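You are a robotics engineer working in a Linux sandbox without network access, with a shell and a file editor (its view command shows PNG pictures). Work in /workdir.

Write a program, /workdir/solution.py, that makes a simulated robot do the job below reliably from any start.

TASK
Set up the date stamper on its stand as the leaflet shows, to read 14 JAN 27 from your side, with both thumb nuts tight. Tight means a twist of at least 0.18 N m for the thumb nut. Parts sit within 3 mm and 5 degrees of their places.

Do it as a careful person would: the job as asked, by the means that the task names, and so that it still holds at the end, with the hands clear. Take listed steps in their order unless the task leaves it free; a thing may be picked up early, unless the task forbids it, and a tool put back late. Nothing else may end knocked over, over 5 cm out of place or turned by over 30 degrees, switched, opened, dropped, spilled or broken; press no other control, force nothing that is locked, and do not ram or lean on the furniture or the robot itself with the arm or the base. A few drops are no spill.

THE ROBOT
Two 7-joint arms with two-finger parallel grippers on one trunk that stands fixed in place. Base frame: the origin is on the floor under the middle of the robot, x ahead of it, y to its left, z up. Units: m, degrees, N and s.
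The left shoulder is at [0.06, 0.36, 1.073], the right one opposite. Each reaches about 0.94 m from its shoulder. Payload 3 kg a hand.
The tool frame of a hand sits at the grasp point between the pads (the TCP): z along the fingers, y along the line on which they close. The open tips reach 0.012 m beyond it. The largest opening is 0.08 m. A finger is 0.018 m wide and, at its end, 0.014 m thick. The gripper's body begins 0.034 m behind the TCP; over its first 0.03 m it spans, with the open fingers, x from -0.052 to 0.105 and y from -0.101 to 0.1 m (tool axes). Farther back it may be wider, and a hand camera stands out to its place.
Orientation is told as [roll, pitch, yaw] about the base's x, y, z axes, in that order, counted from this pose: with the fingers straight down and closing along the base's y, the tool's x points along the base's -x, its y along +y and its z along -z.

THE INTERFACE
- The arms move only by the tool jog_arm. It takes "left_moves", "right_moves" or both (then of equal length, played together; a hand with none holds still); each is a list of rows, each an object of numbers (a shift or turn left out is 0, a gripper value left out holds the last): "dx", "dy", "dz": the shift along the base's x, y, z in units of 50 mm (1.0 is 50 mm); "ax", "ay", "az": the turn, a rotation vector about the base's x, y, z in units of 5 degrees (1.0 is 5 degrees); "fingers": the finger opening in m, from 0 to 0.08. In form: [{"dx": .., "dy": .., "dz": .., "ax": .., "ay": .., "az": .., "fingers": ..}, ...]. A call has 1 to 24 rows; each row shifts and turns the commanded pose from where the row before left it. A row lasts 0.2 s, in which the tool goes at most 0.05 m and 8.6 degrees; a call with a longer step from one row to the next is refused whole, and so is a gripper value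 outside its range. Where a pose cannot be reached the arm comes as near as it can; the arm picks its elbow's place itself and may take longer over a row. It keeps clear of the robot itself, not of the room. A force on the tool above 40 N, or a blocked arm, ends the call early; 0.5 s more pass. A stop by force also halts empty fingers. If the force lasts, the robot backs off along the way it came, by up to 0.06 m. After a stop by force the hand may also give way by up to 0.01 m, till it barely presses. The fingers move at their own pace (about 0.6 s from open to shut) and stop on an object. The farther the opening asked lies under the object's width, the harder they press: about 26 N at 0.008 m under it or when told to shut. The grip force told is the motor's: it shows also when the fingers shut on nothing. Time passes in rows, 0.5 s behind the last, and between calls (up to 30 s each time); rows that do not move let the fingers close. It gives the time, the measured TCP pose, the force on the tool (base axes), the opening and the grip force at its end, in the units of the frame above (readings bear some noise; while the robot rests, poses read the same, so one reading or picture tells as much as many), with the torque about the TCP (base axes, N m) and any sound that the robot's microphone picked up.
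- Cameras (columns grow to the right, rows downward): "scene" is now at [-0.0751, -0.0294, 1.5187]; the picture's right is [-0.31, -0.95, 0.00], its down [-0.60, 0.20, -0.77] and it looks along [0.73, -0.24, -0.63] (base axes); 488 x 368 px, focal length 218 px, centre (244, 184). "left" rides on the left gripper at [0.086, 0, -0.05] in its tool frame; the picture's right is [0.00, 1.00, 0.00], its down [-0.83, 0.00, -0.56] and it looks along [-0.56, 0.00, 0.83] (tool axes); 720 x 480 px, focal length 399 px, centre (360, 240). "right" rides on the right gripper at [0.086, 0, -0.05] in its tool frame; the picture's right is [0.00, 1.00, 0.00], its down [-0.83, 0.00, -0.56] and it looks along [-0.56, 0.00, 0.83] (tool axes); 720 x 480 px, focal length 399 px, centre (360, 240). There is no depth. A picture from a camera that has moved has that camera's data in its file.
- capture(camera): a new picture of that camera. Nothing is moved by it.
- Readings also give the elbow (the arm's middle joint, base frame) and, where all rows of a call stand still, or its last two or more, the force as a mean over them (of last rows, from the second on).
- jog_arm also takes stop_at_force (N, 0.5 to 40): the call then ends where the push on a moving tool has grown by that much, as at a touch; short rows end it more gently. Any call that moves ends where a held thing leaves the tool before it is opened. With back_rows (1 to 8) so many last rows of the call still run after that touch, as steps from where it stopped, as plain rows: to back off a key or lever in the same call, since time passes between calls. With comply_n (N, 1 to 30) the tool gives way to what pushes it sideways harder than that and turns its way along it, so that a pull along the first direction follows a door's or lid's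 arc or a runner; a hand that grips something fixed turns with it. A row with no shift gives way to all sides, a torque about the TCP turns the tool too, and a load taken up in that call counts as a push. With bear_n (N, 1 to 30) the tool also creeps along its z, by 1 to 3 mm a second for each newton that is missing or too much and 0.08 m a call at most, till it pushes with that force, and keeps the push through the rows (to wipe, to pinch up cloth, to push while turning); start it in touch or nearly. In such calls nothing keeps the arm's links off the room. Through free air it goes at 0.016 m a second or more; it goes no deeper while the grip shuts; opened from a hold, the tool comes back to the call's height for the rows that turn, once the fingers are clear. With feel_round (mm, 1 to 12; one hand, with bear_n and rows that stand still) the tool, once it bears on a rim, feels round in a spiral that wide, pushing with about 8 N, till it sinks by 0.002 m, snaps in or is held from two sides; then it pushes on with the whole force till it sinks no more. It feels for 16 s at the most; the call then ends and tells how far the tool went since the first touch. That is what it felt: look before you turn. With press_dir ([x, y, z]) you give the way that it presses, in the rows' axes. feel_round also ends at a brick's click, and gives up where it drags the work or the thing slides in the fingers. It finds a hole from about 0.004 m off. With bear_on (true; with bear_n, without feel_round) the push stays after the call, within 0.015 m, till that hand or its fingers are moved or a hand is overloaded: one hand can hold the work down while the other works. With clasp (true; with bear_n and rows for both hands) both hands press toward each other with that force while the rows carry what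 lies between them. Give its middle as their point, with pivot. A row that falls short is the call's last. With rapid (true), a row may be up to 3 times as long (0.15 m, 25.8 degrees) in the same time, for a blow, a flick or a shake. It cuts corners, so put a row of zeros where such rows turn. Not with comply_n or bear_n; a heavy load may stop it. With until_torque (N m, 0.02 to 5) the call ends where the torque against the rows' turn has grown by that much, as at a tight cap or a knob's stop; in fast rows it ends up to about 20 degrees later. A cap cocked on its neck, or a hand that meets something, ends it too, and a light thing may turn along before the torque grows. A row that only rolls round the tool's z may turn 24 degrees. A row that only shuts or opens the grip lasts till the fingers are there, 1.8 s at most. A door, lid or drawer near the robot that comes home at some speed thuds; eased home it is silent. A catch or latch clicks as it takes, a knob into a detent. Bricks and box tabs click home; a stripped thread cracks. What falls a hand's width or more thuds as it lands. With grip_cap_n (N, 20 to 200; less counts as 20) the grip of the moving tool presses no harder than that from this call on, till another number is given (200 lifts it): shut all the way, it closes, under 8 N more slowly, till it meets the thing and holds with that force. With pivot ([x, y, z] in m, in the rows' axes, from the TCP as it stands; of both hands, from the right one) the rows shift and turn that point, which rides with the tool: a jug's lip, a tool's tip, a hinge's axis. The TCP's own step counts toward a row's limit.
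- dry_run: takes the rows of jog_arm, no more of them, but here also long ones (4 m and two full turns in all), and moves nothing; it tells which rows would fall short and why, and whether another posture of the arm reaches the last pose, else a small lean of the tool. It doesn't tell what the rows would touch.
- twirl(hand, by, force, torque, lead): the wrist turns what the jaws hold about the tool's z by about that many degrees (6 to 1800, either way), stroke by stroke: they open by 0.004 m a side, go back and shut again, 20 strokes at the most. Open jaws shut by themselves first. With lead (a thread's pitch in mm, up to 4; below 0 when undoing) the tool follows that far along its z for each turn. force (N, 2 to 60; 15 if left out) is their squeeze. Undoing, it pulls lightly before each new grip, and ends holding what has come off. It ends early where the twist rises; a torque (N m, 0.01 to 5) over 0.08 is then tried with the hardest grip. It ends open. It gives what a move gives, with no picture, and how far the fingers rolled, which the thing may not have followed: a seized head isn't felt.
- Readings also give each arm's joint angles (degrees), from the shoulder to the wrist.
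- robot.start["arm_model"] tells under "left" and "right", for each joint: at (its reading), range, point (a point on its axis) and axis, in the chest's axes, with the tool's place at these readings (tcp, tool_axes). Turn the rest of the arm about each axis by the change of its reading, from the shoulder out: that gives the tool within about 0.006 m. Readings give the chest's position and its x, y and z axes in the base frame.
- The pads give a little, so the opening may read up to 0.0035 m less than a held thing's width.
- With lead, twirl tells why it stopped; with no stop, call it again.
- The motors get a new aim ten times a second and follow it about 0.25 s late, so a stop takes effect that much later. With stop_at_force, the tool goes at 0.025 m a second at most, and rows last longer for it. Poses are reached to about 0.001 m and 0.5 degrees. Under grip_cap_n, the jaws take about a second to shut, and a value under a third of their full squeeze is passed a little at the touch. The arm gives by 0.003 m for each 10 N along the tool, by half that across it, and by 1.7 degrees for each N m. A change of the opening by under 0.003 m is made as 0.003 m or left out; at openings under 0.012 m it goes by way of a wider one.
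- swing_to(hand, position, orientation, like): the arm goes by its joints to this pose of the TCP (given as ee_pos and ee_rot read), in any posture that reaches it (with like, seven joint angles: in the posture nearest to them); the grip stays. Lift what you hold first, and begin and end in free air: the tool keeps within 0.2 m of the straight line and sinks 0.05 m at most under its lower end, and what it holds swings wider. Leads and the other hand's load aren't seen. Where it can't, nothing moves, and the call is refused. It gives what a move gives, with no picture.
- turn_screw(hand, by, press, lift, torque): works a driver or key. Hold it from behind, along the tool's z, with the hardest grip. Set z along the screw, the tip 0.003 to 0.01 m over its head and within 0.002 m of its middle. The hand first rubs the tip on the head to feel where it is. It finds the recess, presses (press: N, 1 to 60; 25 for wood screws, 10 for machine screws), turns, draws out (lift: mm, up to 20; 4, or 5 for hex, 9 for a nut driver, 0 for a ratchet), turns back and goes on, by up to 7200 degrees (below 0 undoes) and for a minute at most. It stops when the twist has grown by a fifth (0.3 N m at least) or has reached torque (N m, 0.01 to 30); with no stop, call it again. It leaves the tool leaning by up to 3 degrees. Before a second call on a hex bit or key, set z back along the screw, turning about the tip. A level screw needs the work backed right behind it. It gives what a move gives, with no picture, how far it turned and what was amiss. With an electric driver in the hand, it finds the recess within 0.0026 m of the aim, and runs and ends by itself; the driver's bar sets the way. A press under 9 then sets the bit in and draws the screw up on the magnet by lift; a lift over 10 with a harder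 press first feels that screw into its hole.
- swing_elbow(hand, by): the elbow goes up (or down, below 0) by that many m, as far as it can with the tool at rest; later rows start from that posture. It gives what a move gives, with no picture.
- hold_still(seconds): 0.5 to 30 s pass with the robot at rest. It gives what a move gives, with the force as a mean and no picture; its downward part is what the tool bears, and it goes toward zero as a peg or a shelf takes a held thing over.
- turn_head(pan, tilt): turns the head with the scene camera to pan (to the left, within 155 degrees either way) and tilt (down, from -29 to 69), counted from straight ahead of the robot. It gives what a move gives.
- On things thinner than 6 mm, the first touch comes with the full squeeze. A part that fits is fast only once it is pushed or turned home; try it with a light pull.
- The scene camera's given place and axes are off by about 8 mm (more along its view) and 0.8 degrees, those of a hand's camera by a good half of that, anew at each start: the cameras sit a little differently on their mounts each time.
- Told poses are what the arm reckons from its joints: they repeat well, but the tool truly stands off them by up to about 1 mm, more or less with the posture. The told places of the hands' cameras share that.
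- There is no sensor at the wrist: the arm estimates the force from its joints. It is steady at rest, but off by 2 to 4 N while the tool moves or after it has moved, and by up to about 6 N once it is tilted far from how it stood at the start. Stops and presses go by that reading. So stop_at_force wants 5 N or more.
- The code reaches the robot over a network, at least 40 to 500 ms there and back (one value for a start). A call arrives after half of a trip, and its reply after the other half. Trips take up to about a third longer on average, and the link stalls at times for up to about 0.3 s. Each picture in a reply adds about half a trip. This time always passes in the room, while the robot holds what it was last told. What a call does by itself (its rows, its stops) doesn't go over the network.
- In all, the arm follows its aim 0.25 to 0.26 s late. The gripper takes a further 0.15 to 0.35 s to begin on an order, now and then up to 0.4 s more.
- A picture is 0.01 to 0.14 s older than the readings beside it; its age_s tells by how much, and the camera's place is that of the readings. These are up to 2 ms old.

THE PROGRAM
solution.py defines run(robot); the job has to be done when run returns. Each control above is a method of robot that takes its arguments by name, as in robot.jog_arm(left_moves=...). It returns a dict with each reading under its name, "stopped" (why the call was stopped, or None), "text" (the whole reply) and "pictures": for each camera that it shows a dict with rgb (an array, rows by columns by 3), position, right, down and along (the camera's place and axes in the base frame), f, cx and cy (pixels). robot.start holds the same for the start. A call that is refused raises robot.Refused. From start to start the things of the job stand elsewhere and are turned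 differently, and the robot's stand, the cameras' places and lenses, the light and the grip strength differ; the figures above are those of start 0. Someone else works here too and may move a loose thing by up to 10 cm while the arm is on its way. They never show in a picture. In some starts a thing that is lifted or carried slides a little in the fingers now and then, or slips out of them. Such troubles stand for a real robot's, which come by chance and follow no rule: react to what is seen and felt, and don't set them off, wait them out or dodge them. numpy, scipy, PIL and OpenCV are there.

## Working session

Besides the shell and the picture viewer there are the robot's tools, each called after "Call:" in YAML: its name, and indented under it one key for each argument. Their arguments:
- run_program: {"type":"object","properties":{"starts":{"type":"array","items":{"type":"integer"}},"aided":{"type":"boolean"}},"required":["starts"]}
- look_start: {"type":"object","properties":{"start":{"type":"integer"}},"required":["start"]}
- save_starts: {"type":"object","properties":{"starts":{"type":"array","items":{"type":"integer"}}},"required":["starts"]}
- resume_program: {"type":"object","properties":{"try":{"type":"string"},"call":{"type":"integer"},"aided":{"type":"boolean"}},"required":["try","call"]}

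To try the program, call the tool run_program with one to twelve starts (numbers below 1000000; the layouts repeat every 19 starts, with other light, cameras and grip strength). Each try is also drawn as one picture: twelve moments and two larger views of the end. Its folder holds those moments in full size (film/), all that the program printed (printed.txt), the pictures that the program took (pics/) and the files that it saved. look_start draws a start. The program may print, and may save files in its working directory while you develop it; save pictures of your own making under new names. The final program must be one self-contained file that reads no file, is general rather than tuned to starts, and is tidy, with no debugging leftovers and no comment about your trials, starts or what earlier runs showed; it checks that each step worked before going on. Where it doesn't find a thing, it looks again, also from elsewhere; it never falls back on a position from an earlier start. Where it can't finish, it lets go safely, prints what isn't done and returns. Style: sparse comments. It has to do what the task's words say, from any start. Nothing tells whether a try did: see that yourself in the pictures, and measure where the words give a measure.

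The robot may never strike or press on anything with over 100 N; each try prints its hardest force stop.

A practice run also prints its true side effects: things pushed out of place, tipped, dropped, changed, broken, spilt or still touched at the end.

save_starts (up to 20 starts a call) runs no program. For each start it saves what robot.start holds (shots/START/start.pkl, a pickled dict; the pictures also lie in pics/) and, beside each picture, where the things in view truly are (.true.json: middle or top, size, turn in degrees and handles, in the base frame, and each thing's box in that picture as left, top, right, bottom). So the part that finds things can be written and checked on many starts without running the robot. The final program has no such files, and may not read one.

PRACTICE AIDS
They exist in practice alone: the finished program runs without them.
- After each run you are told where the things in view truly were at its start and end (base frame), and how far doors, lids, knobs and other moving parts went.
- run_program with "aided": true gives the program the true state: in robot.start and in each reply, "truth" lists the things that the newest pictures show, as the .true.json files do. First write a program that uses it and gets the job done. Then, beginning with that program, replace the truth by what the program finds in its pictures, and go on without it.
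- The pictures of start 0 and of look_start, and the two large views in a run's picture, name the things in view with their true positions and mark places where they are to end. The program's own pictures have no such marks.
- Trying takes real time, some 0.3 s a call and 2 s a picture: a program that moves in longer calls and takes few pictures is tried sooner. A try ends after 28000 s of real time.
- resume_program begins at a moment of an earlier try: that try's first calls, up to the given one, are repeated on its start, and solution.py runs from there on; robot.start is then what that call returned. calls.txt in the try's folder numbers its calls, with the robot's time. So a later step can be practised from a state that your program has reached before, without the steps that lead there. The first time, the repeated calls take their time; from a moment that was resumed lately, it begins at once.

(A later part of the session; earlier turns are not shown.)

Call:
run_program:
  starts: [38,39,41,44,45,51]

```text
start 38: the program crashed; ended at 106 s after 55 calls; force stops 0; side effects: none; picture: runs/025_start38/film.png
truly, at the start (base frame, m): stamp stand middle [0.744, -0.331, 0.747], turned -93.0 degrees; type frame middle [0.605, -0.297, 0.752], turned -98.0 degrees; month block middle [0.589, -0.167, 0.745], turned 14.0 degrees; day block middle [0.79, -0.163, 0.745], turned 52.0 degrees; year block middle [0.633, 0.037, 0.745], turned 150.0 degrees; stamp handle middle [0.751, -0.576, 0.757], turned -56.0 degrees; thumb nut middle [0.619, -0.559, 0.736], turned 52.0 degrees; thumb nut middle [0.626, -0.442, 0.736], turned -9.0 degrees; year block middle [0.672, -0.04, 0.753], turned -90.0 degrees; month block middle [0.727, -0.095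, 0.753], turned -90.0 degrees; day block middle [0.672, -0.15, 0.753], turned -90.0 degrees; type board middle [0.7, -0.095, 0.734], turned -90.0 degrees; pressing arm middle [0.625, 0.196, 0.751], turned -90.0 degrees; timer knob middle [0.74, 0.12, 0.738], turned -55.0 degrees; hinge pin middle [0.749, 0.21, 0.755], turned -90.0 degrees; pin rest middle [0.749, 0.21, 0.743], turned -90.0 degrees
truly, at the end (base frame, m): stamp stand middle [0.744, -0.331, 0.747], turned -93.0 degrees; type frame middle [0.666, -0.08, 0.791], turned -90.0 degrees; month block middle [0.732, -0.06, 0.753], turned -109.0 degrees; day block middle [0.79, -0.163, 0.745], turned 52.0 degrees; year block middle [0.633, 0.037, 0.745], turned 150.0 degrees; stamp handle middle [0.751, -0.576, 0.757], turned -56.0 degrees; year block middle [0.672, -0.04, 0.753], turned -90.0 degrees; month block middle [0.728, -0.099, 0.753], turned -94.0 degrees; day block middle [0.672, -0.162, 0.753], turned -93.0 degrees; type board middle [0.7, -0.095, 0.734], turned -90.0 degrees; timer knob middle [0.74, 0.12, 0.738], turned -55.0 degrees; leaflet middle [0.924, -0.28, 0.863], turned -91.0 degrees; pressing arm middle [0.625, 0.196, 0.751], turned -90.0 degrees; hinge pin middle [0.749, 0.21, 0.755], turned -90.0 degrees; pin rest middle [0.749, 0.21, 0.743], turned -90.0 degrees; heating strip middle [0.62, 0.455, 0.748], turned -90.0 degrees
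Traceback (most recent call last):
  File "solution.py", line 1600, in run
    before(job)  #dbg
    ~~~~~~^^^^^
  File "solution.py", line 1670, in before
    move = job.plan(name, job.scene.goals(name))
                          ~~~~~~~~~~~~~~~^^^^^^
  File "solution.py", line 689, in goals
    base = self.bodies[SEATS[name].base].T
           ~~~~~~~~~~~^^^^^^^^^^^^^^^^^^
KeyError: 'frame'

start 39: the program ran to its end; ended at 814 s after 484 calls; force stops 0; side effects: none; picture: runs/025_start39/film.png
truly, at the start (base frame, m): stamp stand middle [0.769, -0.331, 0.747], turned -97.0 degrees; type frame middle [0.622, -0.281, 0.752], turned -67.0 degrees; month block middle [0.737, -0.147, 0.753], turned -8.0 degrees; day block middle [0.802, 0.042, 0.745], turned -13.0 degrees; year block middle [0.588, -0.113, 0.745], turned 10.0 degrees; stamp handle middle [0.741, -0.625, 0.757], turned -45.0 degrees; thumb nut middle [0.657, -0.393, 0.736], turned -105.0 degrees; thumb nut middle [0.725, -0.469, 0.736], turned -35.0 degrees; year block middle [0.673, -0.04, 0.753], turned -90.0 degrees; day block middle [0.673, -0.15, 0.753], turned -90.0 degrees; pressing arm middle [0.625, 0.196, 0.751], turned -90.0 degrees; month block middle [0.728, -0.095, 0.753], turned -90.0 degrees; type board middle [0.7, -0.095, 0.734], turned -90.0 degrees; timer knob middle [0.74, 0.12, 0.738], turned -55.0 degrees; hinge pin middle [0.749, 0.21, 0.755], turned -90.0 degrees
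truly, at the end (base frame, m): stamp stand middle [0.769, -0.331, 0.747], turned -97.0 degrees; type frame middle [0.769, -0.331, 0.782], turned 83.0 degrees; month block middle [0.769, -0.33, 0.771], turned -97.0 degrees; day block middle [0.773, -0.301, 0.771], turned -97.0 degrees; year block middle [0.766, -0.36, 0.771], turned -97.0 degrees; stamp handle middle [0.769, -0.331, 0.814], turned 83.0 degrees; thumb nut middle [0.672, -0.129, 0.744], turned 153.0 degrees; heating strip middle [0.62, 0.455, 0.748], turned -90.0 degrees; strip rest middle [0.62, 0.455, 0.738], turned -90.0 degrees; insulating bar middle [0.615, 0.665, 0.736], turned -90.0 degrees; pressing arm middle [0.625, 0.196, 0.751], turned -90.0 degrees; sealing machine body middle [0.76, 0.41, 0.781], turned -90.0 degrees
Looking again: the hand met something on its way down to the day
Looking again: the hand met something on its way down to the month
Looking again: the arm fell short
Looking again: the arm fell short
Looking again: the hand met something on its way down to the second nut
Looking again: the hand met something on its way down to the second nut
Not done: the second nut is not seated; the first nut is not tight; the second nut is not tight

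start 41: the program ran to its end; ended at 801 s after 426 calls; force stops 0; side effects: none; picture: runs/025_start41/film.png
truly, at the start (base frame, m): stamp stand middle [0.744, -0.316, 0.747], turned -94.0 degrees; type frame middle [0.638, -0.273, 0.752], turned -81.0 degrees; month block middle [0.649, -0.102, 0.753], turned 52.0 degrees; day block middle [0.586, -0.133, 0.745], turned 150.0 degrees; year block middle [0.818, -0.032, 0.745], turned 169.0 degrees; stamp handle middle [0.682, -0.554, 0.757], turned 74.0 degrees; thumb nut middle [0.618, -0.393, 0.736], turned -85.0 degrees; thumb nut middle [0.681, -0.675, 0.736], turned -15.0 degrees; hinge pin middle [0.749, 0.21, 0.755], turned -90.0 degrees; timer knob middle [0.74, 0.12, 0.738], turned -55.0 degrees; pressing arm middle [0.625, 0.196, 0.751], turned -90.0 degrees; pin rest middle [0.749, 0.21, 0.743], turned -90.0 degrees; year block middle [0.667, -0.036, 0.753], turned -90.0 degrees; month block middle [0.722, -0.091, 0.753], turned -90.0 degrees; type board middle [0.694, -0.091, 0.734], turned -90.0 degrees; day block middle [0.667, -0.146, 0.753], turned -90.0 degrees
truly, at the end (base frame, m): stamp stand middle [0.744, -0.316, 0.747], turned -94.0 degrees; type frame middle [0.745, -0.315, 0.782], turned 86.0 degrees; month block middle [0.745, -0.315, 0.771], turned -93.0 degrees; day block middle [0.747, -0.286, 0.771], turned -95.0 degrees; year block middle [0.743, -0.345, 0.771], turned -95.0 degrees; stamp handle middle [0.745, -0.315, 0.814], turned -94.0 degrees; thumb nut middle [0.824, -0.511, 0.736], turned -111.0 degrees; thumb nut middle [0.693, -0.459, 0.736], turned 18.0 degrees; heating strip middle [0.62, 0.455, 0.748], turned -90.0 degrees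; strip rest middle [0.62, 0.455, 0.738], turned -90.0 degrees; insulating bar middle [0.615, 0.665, 0.736], turned -90.0 degrees; pressing arm middle [0.625, 0.196, 0.751], turned -90.0 degrees; sealing machine body middle [0.76, 0.41, 0.781], turned -90.0 degrees
Looking again: the arm was stopped (stopped in row 4 (right hand): the held thing left the tool; the commanded pose is now the measured one)
Looking again: the month has moved
Looking again: there is no way to take the first nut to its place
Looking again: there is no way to take the first nut to its place
Looking again: there is no way to take the first nut to its place
Looking again: there is no way to take the first nut to its place
Not done: the first nut is not seated; the second nut is not seated; the first nut is not tight; the second nut is not tight

start 44: the program ran to its end; ended at 412 s after 204 calls; force stops 0; side effects: none; picture: runs/025_start44/film.png
truly, at the start (base frame, m): stamp stand middle [0.741, -0.374, 0.747], turned 110.0 degrees; type frame middle [0.601, -0.338, 0.752], turned -86.0 degrees; month block middle [0.602, -0.222, 0.745], turned 36.0 degrees; day block middle [0.796, -0.111, 0.745], turned -160.0 degrees; year block middle [0.612, -0.084, 0.745], turned -131.0 degrees; stamp handle middle [0.765, -0.688, 0.757], turned 138.0 degrees; thumb nut middle [0.644, -0.551, 0.736], turned -89.0 degrees; thumb nut middle [0.598, -0.5, 0.736], turned 168.0 degrees; year block middle [0.672, -0.09, 0.753], turned -90.0 degrees; day block middle [0.672, -0.2, 0.753], turned -90.0 degrees; type board middle [0.7, -0.145, 0.734], turned -90.0 degrees; month block middle [0.727, -0.145, 0.753], turned -90.0 degrees; pressing arm middle [0.625, 0.146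, 0.751], turned -90.0 degrees; timer knob middle [0.74, 0.07, 0.738], turned -55.0 degrees; hinge pin middle [0.749, 0.16, 0.755], turned -90.0 degrees; pin rest middle [0.749, 0.16, 0.743], turned -90.0 degrees
truly, at the end (base frame, m): stamp stand middle [0.741, -0.374, 0.747], turned 110.0 degrees; type frame middle [0.787, -0.233, 0.756], turned -78.0 degrees; month block middle [0.672, -0.594, 0.74], turned 148.0 degrees; day block middle [0.796, -0.111, 0.745], turned -160.0 degrees; year block middle [0.821, -0.342, 0.741], turned -127.0 degrees; stamp handle middle [0.765, -0.688, 0.757], turned 138.0 degrees; thumb nut middle [0.644, -0.551, 0.736], turned -89.0 degrees; thumb nut middle [0.598, -0.5, 0.736], turned 168.0 degrees; heating strip middle [0.62, 0.405, 0.748], turned -90.0 degrees; strip rest middle [0.62, 0.405, 0.738], turned -90.0 degrees; insulating bar middle [0.615, 0.615, 0.736], turned -90.0 degrees; sealing machine body middle [0.76, 0.36, 0.781], turned -90.0 degrees
Looking again: there is no way to take the frame to its place
Looking again: there is no way to take the frame to its place
Looking again: there is no way to take the frame to its place
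Looking again: there is no way to take the frame to its place
Looking again: there is no way to take the frame to its place
Looking again: there is no way to take the frame to its place
Not done: the frame is not seated; the day is not seated; the month is not seated; the year is not seated; the handle is not seated; the first nut is not seated; the second nut is not seated; the first nut is not tight; the second nut is not tight

start 45: the program crashed; ended at 92 s after 37 calls; force stops 0; side effects: none; picture: runs/025_start45/film.png
truly, at the start (base frame, m): stamp stand middle [0.736, -0.358, 0.747], turned -78.0 degrees; type frame middle [0.606, -0.346, 0.752], turned 78.0 degrees; month block middle [0.806, -0.029, 0.745], turned -29.0 degrees; day block middle [0.62, -0.075, 0.745], turned 91.0 degrees; year block middle [0.614, -0.135, 0.745], turned -16.0 degrees; stamp handle middle [0.717, -0.657, 0.757], turned 17.0 degrees; thumb nut middle [0.581, -0.482, 0.736], turned -7.0 degrees; thumb nut middle [0.675, -0.506, 0.736], turned -169.0 degrees; year block middle [0.672, -0.04, 0.753], turned -90.0 degrees; pressing arm middle [0.625, 0.196, 0.751], turned -90.0 degrees; timer knob middle [0.74, 0.12, 0.738], turned -55.0 degrees; month block middle [0.727, -0.095, 0.753], turned -90.0 degrees; type board middle [0.7, -0.095, 0.734], turned -90.0 degrees; hinge pin middle [0.749, 0.21, 0.755], turned -90.0 degrees; day block middle [0.672, -0.15, 0.753], turned -90.0 degrees; pin rest middle [0.749, 0.21, 0.743], turned -90.0 degrees
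truly, at the end (base frame, m): stamp stand middle [0.736, -0.358, 0.747], turned -78.0 degrees; type frame middle [0.72, -0.519, 0.75], turned -24.0 degrees; month block middle [0.806, -0.029, 0.745], turned -29.0 degrees; day block middle [0.62, -0.075, 0.745], turned 91.0 degrees; year block middle [0.614, -0.135, 0.745], turned -16.0 degrees; stamp handle middle [0.717, -0.657, 0.757], turned 17.0 degrees; thumb nut middle [0.677, -0.512, 0.736], turned -109.0 degrees; leaflet middle [0.931, -0.322, 0.863], turned -87.0 degrees; heating strip middle [0.62, 0.455, 0.748], turned -90.0 degrees; day block middle [0.672, -0.15, 0.753], turned -90.0 degrees; strip rest middle [0.62, 0.455, 0.738], turned -90.0 degrees; month block middle [0.727, -0.095, 0.753], turned -90.0 degrees; type board middle [0.7, -0.095, 0.734], turned -90.0 degrees; insulating bar middle [0.615, 0.665, 0.736], turned -90.0 degrees; pressing arm middle [0.625, 0.196, 0.751], turned -90.0 degrees; sealing machine body middle [0.76, 0.41, 0.781], turned -90.0 degrees
Traceback (most recent call last):
  File "solution.py", line 1600, in run
    before(job)  #dbg
    ~~~~~~^^^^^
  File "solution.py", line 1670, in before
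    move = job.plan(name, job.scene.goals(name))
                          ~~~~~~~~~~~~~~~^^^^^^
  File "solution.py", line 689, in goals
    base = self.bodies[SEATS[name].base].T
           ~~~~~~~~~~~^^^^^^^^^^^^^^^^^^
KeyError: 'frame'

start 51: the program ran to its end; ended at 1152 s after 523 calls; force stops 0; side effects: ds nut on the floor; picture: runs/025_start51/film.png
truly, at the start (base frame, m): stamp stand middle [0.673, -0.345, 0.747], turned -82.0 degrees; type frame middle [0.735, -0.584, 0.752], turned 149.0 degrees; month block middle [0.789, -0.225, 0.745], turned -101.0 degrees; day block middle [0.819, 0.001, 0.745], turned -151.0 degrees; year block middle [0.823, -0.121, 0.745], turned -142.0 degrees; stamp handle middle [0.765, -0.401, 0.757], turned -96.0 degrees; thumb nut middle [0.588, -0.256, 0.736], turned -93.0 degrees; thumb nut middle [0.696, -0.696, 0.736], turned -37.0 degrees; pressing arm middle [0.625, 0.146, 0.751], turned -90.0 degrees; year block middle [0.672, -0.09, 0.753], turned -90.0 degrees; timer knob middle [0.74, 0.07, 0.738], turned -55.0 degrees; hinge pin middle [0.749, 0.16, 0.755], turned -90.0 degrees; pin rest middle [0.749, 0.16, 0.743], turned -90.0 degrees; day block middle [0.672, -0.2, 0.753], turned -90.0 degrees; type board middle [0.7, -0.145, 0.734], turned -90.0 degrees; month block middle [0.727, -0.145, 0.753], turned -90.0 degrees
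truly, at the end (base frame, m): stamp stand middle [0.673, -0.345, 0.747], turned -82.0 degrees; type frame middle [0.673, -0.345, 0.782], turned -82.0 degrees; month block middle [0.674, -0.345, 0.771], turned -82.0 degrees; day block middle [0.669, -0.316, 0.771], turned -83.0 degrees; year block middle [0.677, -0.375, 0.771], turned -82.0 degrees; stamp handle middle [0.674, -0.345, 0.814], turned -82.0 degrees; thumb nut middle [0.826, -0.589, 0.743], turned 3.0 degrees; heating strip middle [0.62, 0.405, 0.748], turned -90.0 degrees; strip rest middle [0.62, 0.405, 0.738], turned -90.0 degrees; insulating bar middle [0.615, 0.615, 0.736], turned -90.0 degrees; day block middle [0.676, -0.238, 0.752], turned -89.0 degrees; sealing machine body middle [0.76, 0.36, 0.781], turned -90.0 degrees
Looking again: the hand met something on its way down to the month
Looking again: the month is not where it was
Looking again: there is no way to take the first nut to its place
Looking again: there is no way to take the first nut to its place
Looking again: there is no way to take the first nut to its place
Looking again: not found: second nut
Not done: the first nut is not seated; the second nut is not seated; the first nut is not tight; the second nut is not tight
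```

```bash
cd /workdir/runs; for s in 39 41 44 51; do echo == $s; grep -v "confirm\|    held\|short by \[[^]]*\] 0\.[0-9]* \[\|sunk\|grip \|in hand\|  down" 025_start$s/log.txt | sed 's/table .* leaflet [0-9.]*; //; s/spare [a-z]* [0-9.]*;//g' | cut -c1-250; done
```

```text
== 39
v7 right camera [ 2.35 -1.28 -1.72 -0.78 -0.07  0.5 ] [109.18 108.44  98.89]
v7 stand 0.83; board 0.63; frame 0.71; handle 0.62; day 0.88; month 0.90; first nut 0.73; second nut 0.70; year 0.84; 
v11 DROP handle [ 0.72 -0.55  0.83] [ 0.25  0.1  -0.96]
v12 drop test the hand met something on its way down to the first nut
v20 stand 0.81; board 0.63; frame 0.71; day 0.88; month 0.83; first nut 0.71; second nut 0.71; year 0.84; handle 0.70; 
v24 DROP day [ 0.72 -0.26  0.83] [ 0.22 -0.2  -0.96]
v28 DROP second nut [ 0.67 -0.13  0.83] [ 0.2  -0.12 -0.97]
v36 stand 0.81; board 0.63; frame 0.71; month 0.83; first nut 0.72; year 0.85; handle 0.69; day 0.68; second nut 0.68; 
v36 FRAME 8.37 right lean 0.00 0.04 seat
v43 DAY 23.20 right lean 43.00 30.00 [ 0.7  -0.58  0.73]
v44 SURPRISE the hand met something on its way down to the day
v52 stand 0.79; board 0.62; month 0.83; first nut 0.74; year 0.88; handle 0.70; day 0.68; second nut 0.68; frame 0.77; 
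v52 DAY 23.54 right lean 13.00 60.00 [ 0.68 -0.3   0.73]
v57 DAY 1.37 right lean 0.00 0.05 seat
v64 MONTH 0.58 right lean 0.02 0.05 seat
v65 SURPRISE the hand met something on its way down to the month
v73 stand 0.80; board 0.62; month 0.85; first nut 0.74; year 0.88; handle 0.70; second nut 0.68; frame 0.76; day 0.95; 
v73 MONTH 1.77 right lean 0.02 0.06 seat
v80 YEAR 6.30 right lean 0.00 0.07 seat
v89 HANDLE 26.07 right lean 1.94 2.00 [ 0.74 -0.57  0.74]
v94 HANDLE 15.80 right lean 21.99 65.00 [ 0.74 -0.6   0.73]
v99 HANDLE 0.01 right lean 0.00 0.08 seat
v106 FIRST NUT 0.01 right lean 0.01 0.09 seat
v113 SECOND NUT 0.94 right lean 0.00 0.08 seat
chest position: [-0.0004, 0.0, 1.0731]
chest axes: [[1.0, 0.0, 0.0003], [0.0, 1.0, 0.0], [-0.0003, 0.0, 1.0]]
head pan, tilt: [-8.7, 43.5]
v114 SURPRISE the arm fell short
v114   short by [ -4.9  -1.3 -11.5] 1.87 [-11.9, 38.9, 36.4, 102.6, -28.1, 48.6, -135.0] 
right joints allow a turn about the tool's z of: [300.0, -90.0]
chest position: [-0.0001, -0.0001, 1.0731]
chest axes: [[1.0, 0.0, 0.0], [0.0, 1.0, 0.0], [0.0, 0.0, 1.0]]
head pan, tilt: [-8.7, 43.5]
v122 stand 0.79; board 0.63; second nut 0.68; frame 0.75; handle 0.76; first nut 0.69; day 1.00; month 1.00; year 1.00; 
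v122 SECOND NUT 0.95 right lean 0.01 0.10 seat
v123 SURPRISE the arm fell short
v123   short by [ -2.8  -2.1 -11.6] 1.39 [4.5, 33.7, 17.5, 103.7, -12.3, 44.7, 19.1] right joints allow a turn about the tool's z of: [140.0, -250.0]
chest position: [-0.0001, -0.0001, 1.0731]
chest axes: [[1.0, 0.0, 0.0], [0.0, 1.0, 0.0], [0.0, 0.0, 1.0]]
head pan, tilt: [-8.7, 43.5]
v131 stand 0.82; board 0.62; second nut 0.69; frame 0.74; handle 0.76; first nut 0.70; day 1.00; month 1.00; year 1.00; 
v131 SECOND NUT 0.94 right lean 0.01 0.11 seat
v132 SURPRISE the hand met something on its way down to the second nut
v140 stand 0.80; board 0.61; second nut 0.70; frame 0.77; handle 0.78; first nut 0.70; day 1.00; month 1.00; year 1.00; 
v140 SECOND NUT 0.92 right lean 0.01 0.12 seat
v141 SURPRISE the hand met something on its way down to the second nut
== 41
v7 right camera [-1.63 -0.82  1.78 -0.08  0.05  0.3 ] [89.95 90.64 80.59]
v7 stand 0.85; board 0.61; frame 0.65; handle 0.64; day 0.86; month 0.72; first nut 0.67; second nut 0.67; year 0.78;
v11 DROP first nut [ 0.74 -0.48  0.83] [ 0.16 -0.05 -0.99]
v15 DROP handle [ 0.68 -0.46  0.83] [ 0.11 -0.3  -0.95]
v19 DROP second nut [ 0.68 -0.47  0.83] [ 0.34 -0.54 -0.77]
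v23 DROP month [ 0.73 -0.12  0.83] [ 0.47  0.11 -0.87]
v31 stand 0.84; board 0.63; frame 0.67; day 0.85; year 0.79; handle 0.73; month 0.66; first nut 0.67; second nut 0.67; 
v31 FRAME 2.43 right lean 0.01 0.01 seat
v38 DAY 4.35 right lean 0.00 0.02 seat
v45 MONTH 26.91 right lean 2.00 2.00 [ 0.73 -0.58  0.74]
v50 MONTH 16.32 right lean 28.00 55.00 [ 0.73 -0.66  0.73]
v54   STOPPED: stopped in row 4 (right hand): the held thing left the tool; the commanded pose is now the measured one [ 727.5 -609.2  804.8] [ 0.9 -0.6 -1.3]
v54 SURPRISE the arm was stopped (stopped in row 4 (right hand): the held thing left the tool; the commanded pose is now the measured one)
v62 stand 0.77; board 0.60; year 0.76; handle 0.74; first nut 0.68; second nut 0.68; frame 0.70; day 0.93; month 0.64;
v62 MONTH 19.60 right lean 16.00 60.00 [ 0.75 -0.61  0.73]
v67 SURPRISE the month has moved
v75 stand 0.77; board 0.62; year 0.77; handle 0.73; first nut 0.66; second nut 0.65; frame 0.72; day 0.94; month 0.81;
v75 MONTH 0.58 right lean 0.00 0.01 seat
v82 YEAR 15.37 right lean 20.01 20.00 [ 0.77 -0.55  0.73]
v87 YEAR 2.58 right lean 0.00 0.02 seat
v96 HANDLE 16.03 right lean 21.96 65.00 [ 0.71 -0.58  0.73]
v101 HANDLE 0.00 right lean 0.00 0.04 seat
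v108 SURPRISE there is no way to take the first nut to its place
v116 stand 0.81; board 0.63; first nut 0.67; second nut 0.66; frame 0.70; month 1.00; year 1.00; handle 0.73; day 1.00;
v116 SURPRISE there is no way to take the first nut to its place
v124 stand 0.81; board 0.63; first nut 0.68; second nut 0.66; frame 0.72; handle 0.73; day 1.00; month 1.00; year 1.00;
v124 SURPRISE there is no way to take the first nut to its place
v132 stand 0.80; board 0.64; first nut 0.69; second nut 0.67; frame 0.72; handle 0.74; day 1.00; month 1.00; year 1.00;
v132 SURPRISE there is no way to take the first nut to its place
== 44
v7 right camera [ 0.39 -4.57  7.83 -0.02 -0.25 -0.06] [84.21 88.51 81.88]
v7 stand 0.74; board 0.59; frame 0.70; handle 0.62; day 0.85; month 0.77; first nut 0.67; second nut 0.66; year 0.72;
v11 DROP month [ 0.73 -0.6   0.83] [ 0.59  0.14 -0.8 ]
v15 DROP year [ 0.77 -0.33  0.83] [ 0.39 -0.49 -0.78]
v16 drop test the hand met something on its way down to the first nut
v24 stand 0.73; board 0.58; frame 0.69; handle 0.63; day 0.86; first nut 0.68; second nut 0.68; month 0.63; year 0.62;
v28 DROP frame [ 0.75 -0.27  0.83] [ 0.08  0.31 -0.95]
v36 stand 0.73; board 0.54; handle 0.63; day 0.86; first nut 0.66; second nut 0.65; month 0.66; frame 0.73; year 0.64;
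v36 SURPRISE there is no way to take the frame to its place
v44 stand 0.73; board 0.58; handle 0.63; day 0.87; first nut 0.68; second nut 0.67; month 0.64; frame 0.74; year 0.64;
v44 SURPRISE there is no way to take the frame to its place
v52 stand 0.74; board 0.57; handle 0.62; day 0.86; first nut 0.66; second nut 0.66; month 0.64; frame 0.73; year 0.63;
v52 SURPRISE there is no way to take the frame to its place
v60 stand 0.74; board 0.57; handle 0.62; day 0.88; first nut 0.68; second nut 0.68; month 0.65; frame 0.73; year 0.65;
v60 SURPRISE there is no way to take the frame to its place
v68 stand 0.73; board 0.59; handle 0.63; day 0.87; first nut 0.68; second nut 0.66; month 0.64; frame 0.74; year 0.64;
v68 SURPRISE there is no way to take the frame to its place
v76 stand 0.74; board 0.57; handle 0.62; day 0.86; first nut 0.67; second nut 0.68; month 0.64; frame 0.73; year 0.65;
v76 SURPRISE there is no way to take the frame to its place
== 51
v7 right camera [ 2.32 -1.47 -5.44  0.84 -0.14 -0.36] [100.78  88.42  74.76]
v7 stand 0.70; board 0.57; frame 0.60; handle 0.64; day 0.85; month 0.71; first nut 0.69; second nut 0.65; year 0.80;
v11 DROP month [ 0.66 -0.11  0.83] [ 0.  0. -1.]
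v15 DROP day [ 0.67 -0.37  0.83] [ 0.09 -0.42 -0.9 ]
v19 DROP second nut [ 0.65 -0.14  0.83] [ 0.11 -0.2  -0.97]
v23 DROP first nut [ 0.74 -0.56  0.83] [ 0.19 -0.33 -0.92]
v39 stand 0.76; board 0.57; frame 0.66; handle 0.66; year 0.83; day 0.77; month 0.60; first nut 0.56;  second nut 0.40;
v39 DAY 11.89 right lean 0.00 0.00 [ 0.78 -0.27  0.73]
v44 FRAME 1.28 right lean 0.01 0.04 seat
v51 DAY 3.59 right lean 0.00 0.07 seat
v58 MONTH 42.62 right lean 49.54 27.00 [ 0.71 -0.58  0.74]
v59 SURPRISE the hand met something on its way down to the month
v75 stand 0.75; board 0.56; handle 0.63; year 0.83; month 0.61; first nut 0.54;  frame 0.70; day 0.85; second nut 0.41;
v75 MONTH 44.46 right lean 24.57 52.00 [ 0.7  -0.55  0.74]
v80 SURPRISE the month is not where it was
v96 stand 0.74; board 0.58; handle 0.66; year 0.84; first nut 0.61;  frame 0.70; day 0.85; month 0.58; second nut 0.38;
v96 MONTH 17.19 right lean 28.00 55.00 [ 0.7  -0.56  0.73]
v101 MONTH 1.45 right lean 0.00 0.09 seat
v108 YEAR 16.77 right lean 15.00 15.00 [ 0.71 -0.01  0.73]
v113 YEAR 3.32 right lean 0.00 0.09 seat
v122 HANDLE 0.85 right lean 0.01 0.10 seat
v129 SURPRISE there is no way to take the first nut to its place
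v145 stand 0.73; board 0.58; first nut 0.59;  frame 0.67; handle 0.59; day 1.00; month 1.00; second nut 0.37; year 1.00;
v145 SURPRISE there is no way to take the first nut to its place
v161 stand 0.74; board 0.58; first nut 0.54;  frame 0.69; handle 0.69; day 1.00; month 1.00; second nut 0.36; year 1.00;
v161 SURPRISE there is no way to take the first nut to its place
v177 stand 0.74; board 0.59; first nut 0.54;  frame 0.68; handle 0.65; day 1.00; month 1.00; year 1.00;
v177 SURPRISE not found: second nut
```

```bash
cd /workdir; ls; ls runs | tail -20; wc -l work/src/*.py; cat work/drop.py; cat work/dbg.py
```

```text
pics
runs
shots
solution.py
start0
work
023_start14
023_start15
023_start16
023_start17
023_start18
023_start7
023_start8
023_start9
024_start23
024_start27
024_start33
024_start34
024_start36
024_start37
025_start38
025_start39
025_start41
025_start44
025_start45
025_start51
  177 work/src/a_geom.py
  111 work/src/b_parts.py
  173 work/src/c_fit.py
  164 work/src/d_find.py
  247 work/src/e_scene.py
  174 work/src/f_plan.py
  111 work/src/g_hand.py
  448 work/src/h_job.py
 1605 total
def before(job):
    hand = job.right
    rng = np.random.default_rng(int(abs(hand.robot.start['pictures']['scene']['position'][0]) * 1e6))
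    job.left.move(job.left.home)
    job.look_round()
    names = [str(n) for n in rng.choice(['day', 'month', 'year', 'first nut', 'second nut', 'handle', 'frame'], 4, replace=False)]
    for name in names:
        try:
            move = job.plan(name, job.scene.goals(name))
            if move is None or move.arm is not hand:
                continue
            job.pick(name, move)
            for _ in range(200):
                t = pose((rng.uniform(0.65, 0.78), rng.uniform(-0.6, -0.05), 0.83), yaw=rng.uniform(-90, 90)) @ pose(pitch=-rng.uniform(0, 45)) @ TOOL_DOWN
                r = job.scene.relief(8 * MM, cautious=True)
                if np.isfinite(hand.strain(t[None])[0]) and 0.012 < hand.gaps(t[None], 0.08, [r], job.load_points())[0, 0] and hand.reaches([t]):
                    break
            job.travel(t)
            log('DROP', name, t[:3, 3], t[:3, 2])
            hand.grip(0.08)
            job.held = None
            job.withdraw()
        except Surprise as s:
            log('drop test', s)
            job.look_round()


Job.tighten = lambda self, name: None
_run_down = Job.run_down
Job.run_down = lambda self, name: None
MAX_ROUNDS = 5


import pickle as _pickle
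np.set_printoptions(precision=2, suppress=True, linewidth=200)
_count = [0]
_file = open('log.txt', 'w')


def log(*args):
    print(*[f'{a:.2f}' if isinstance(a, (float, np.floating)) else a for a in args], flush=True, file=_file)


def keep(picture, hand):
    _pickle.dump(dict(pic=picture, p=hand.tool[:3, 3], R=hand.tool[:3, :3], w=hand.opening, mount=hand.mount.copy(), white=hand.white.copy(),
                      side=hand.side, truth=hand.reply.get('truth'), job=state()), open('v%03d.pkl' % _count[0], 'wb'))
    _count[0] += 1


_job = []


def state():
    if not _job:
        return None
    j = _job[0]
    return dict(table=j.scene.table, front=j.scene.front, bodies={n: b.T.copy() for n, b in j.scene.bodies.items()}, held=j.held, load=j.load)


def dump(scene):
    _pickle.dump((scene.table, scene.front, {n: b.T for n, b in scene.bodies.items()}, scene.clutter), open('scene.pkl', 'wb'))
    log('table', scene.table * 1000, 'front', scene.front, *[f'{n} {b.score:.2f};' for n, b in scene.bodies.items()])


_init = Job.__init__


def _new(self, robot):
    _init(self, robot)
    _job[:] = [self]


Job.__init__ = _new
_log = log


def log(*args):
    _log(f'v{_count[0] - 1}', *args)


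MAX_ROUNDS = 6


def before(job):
    pass
```

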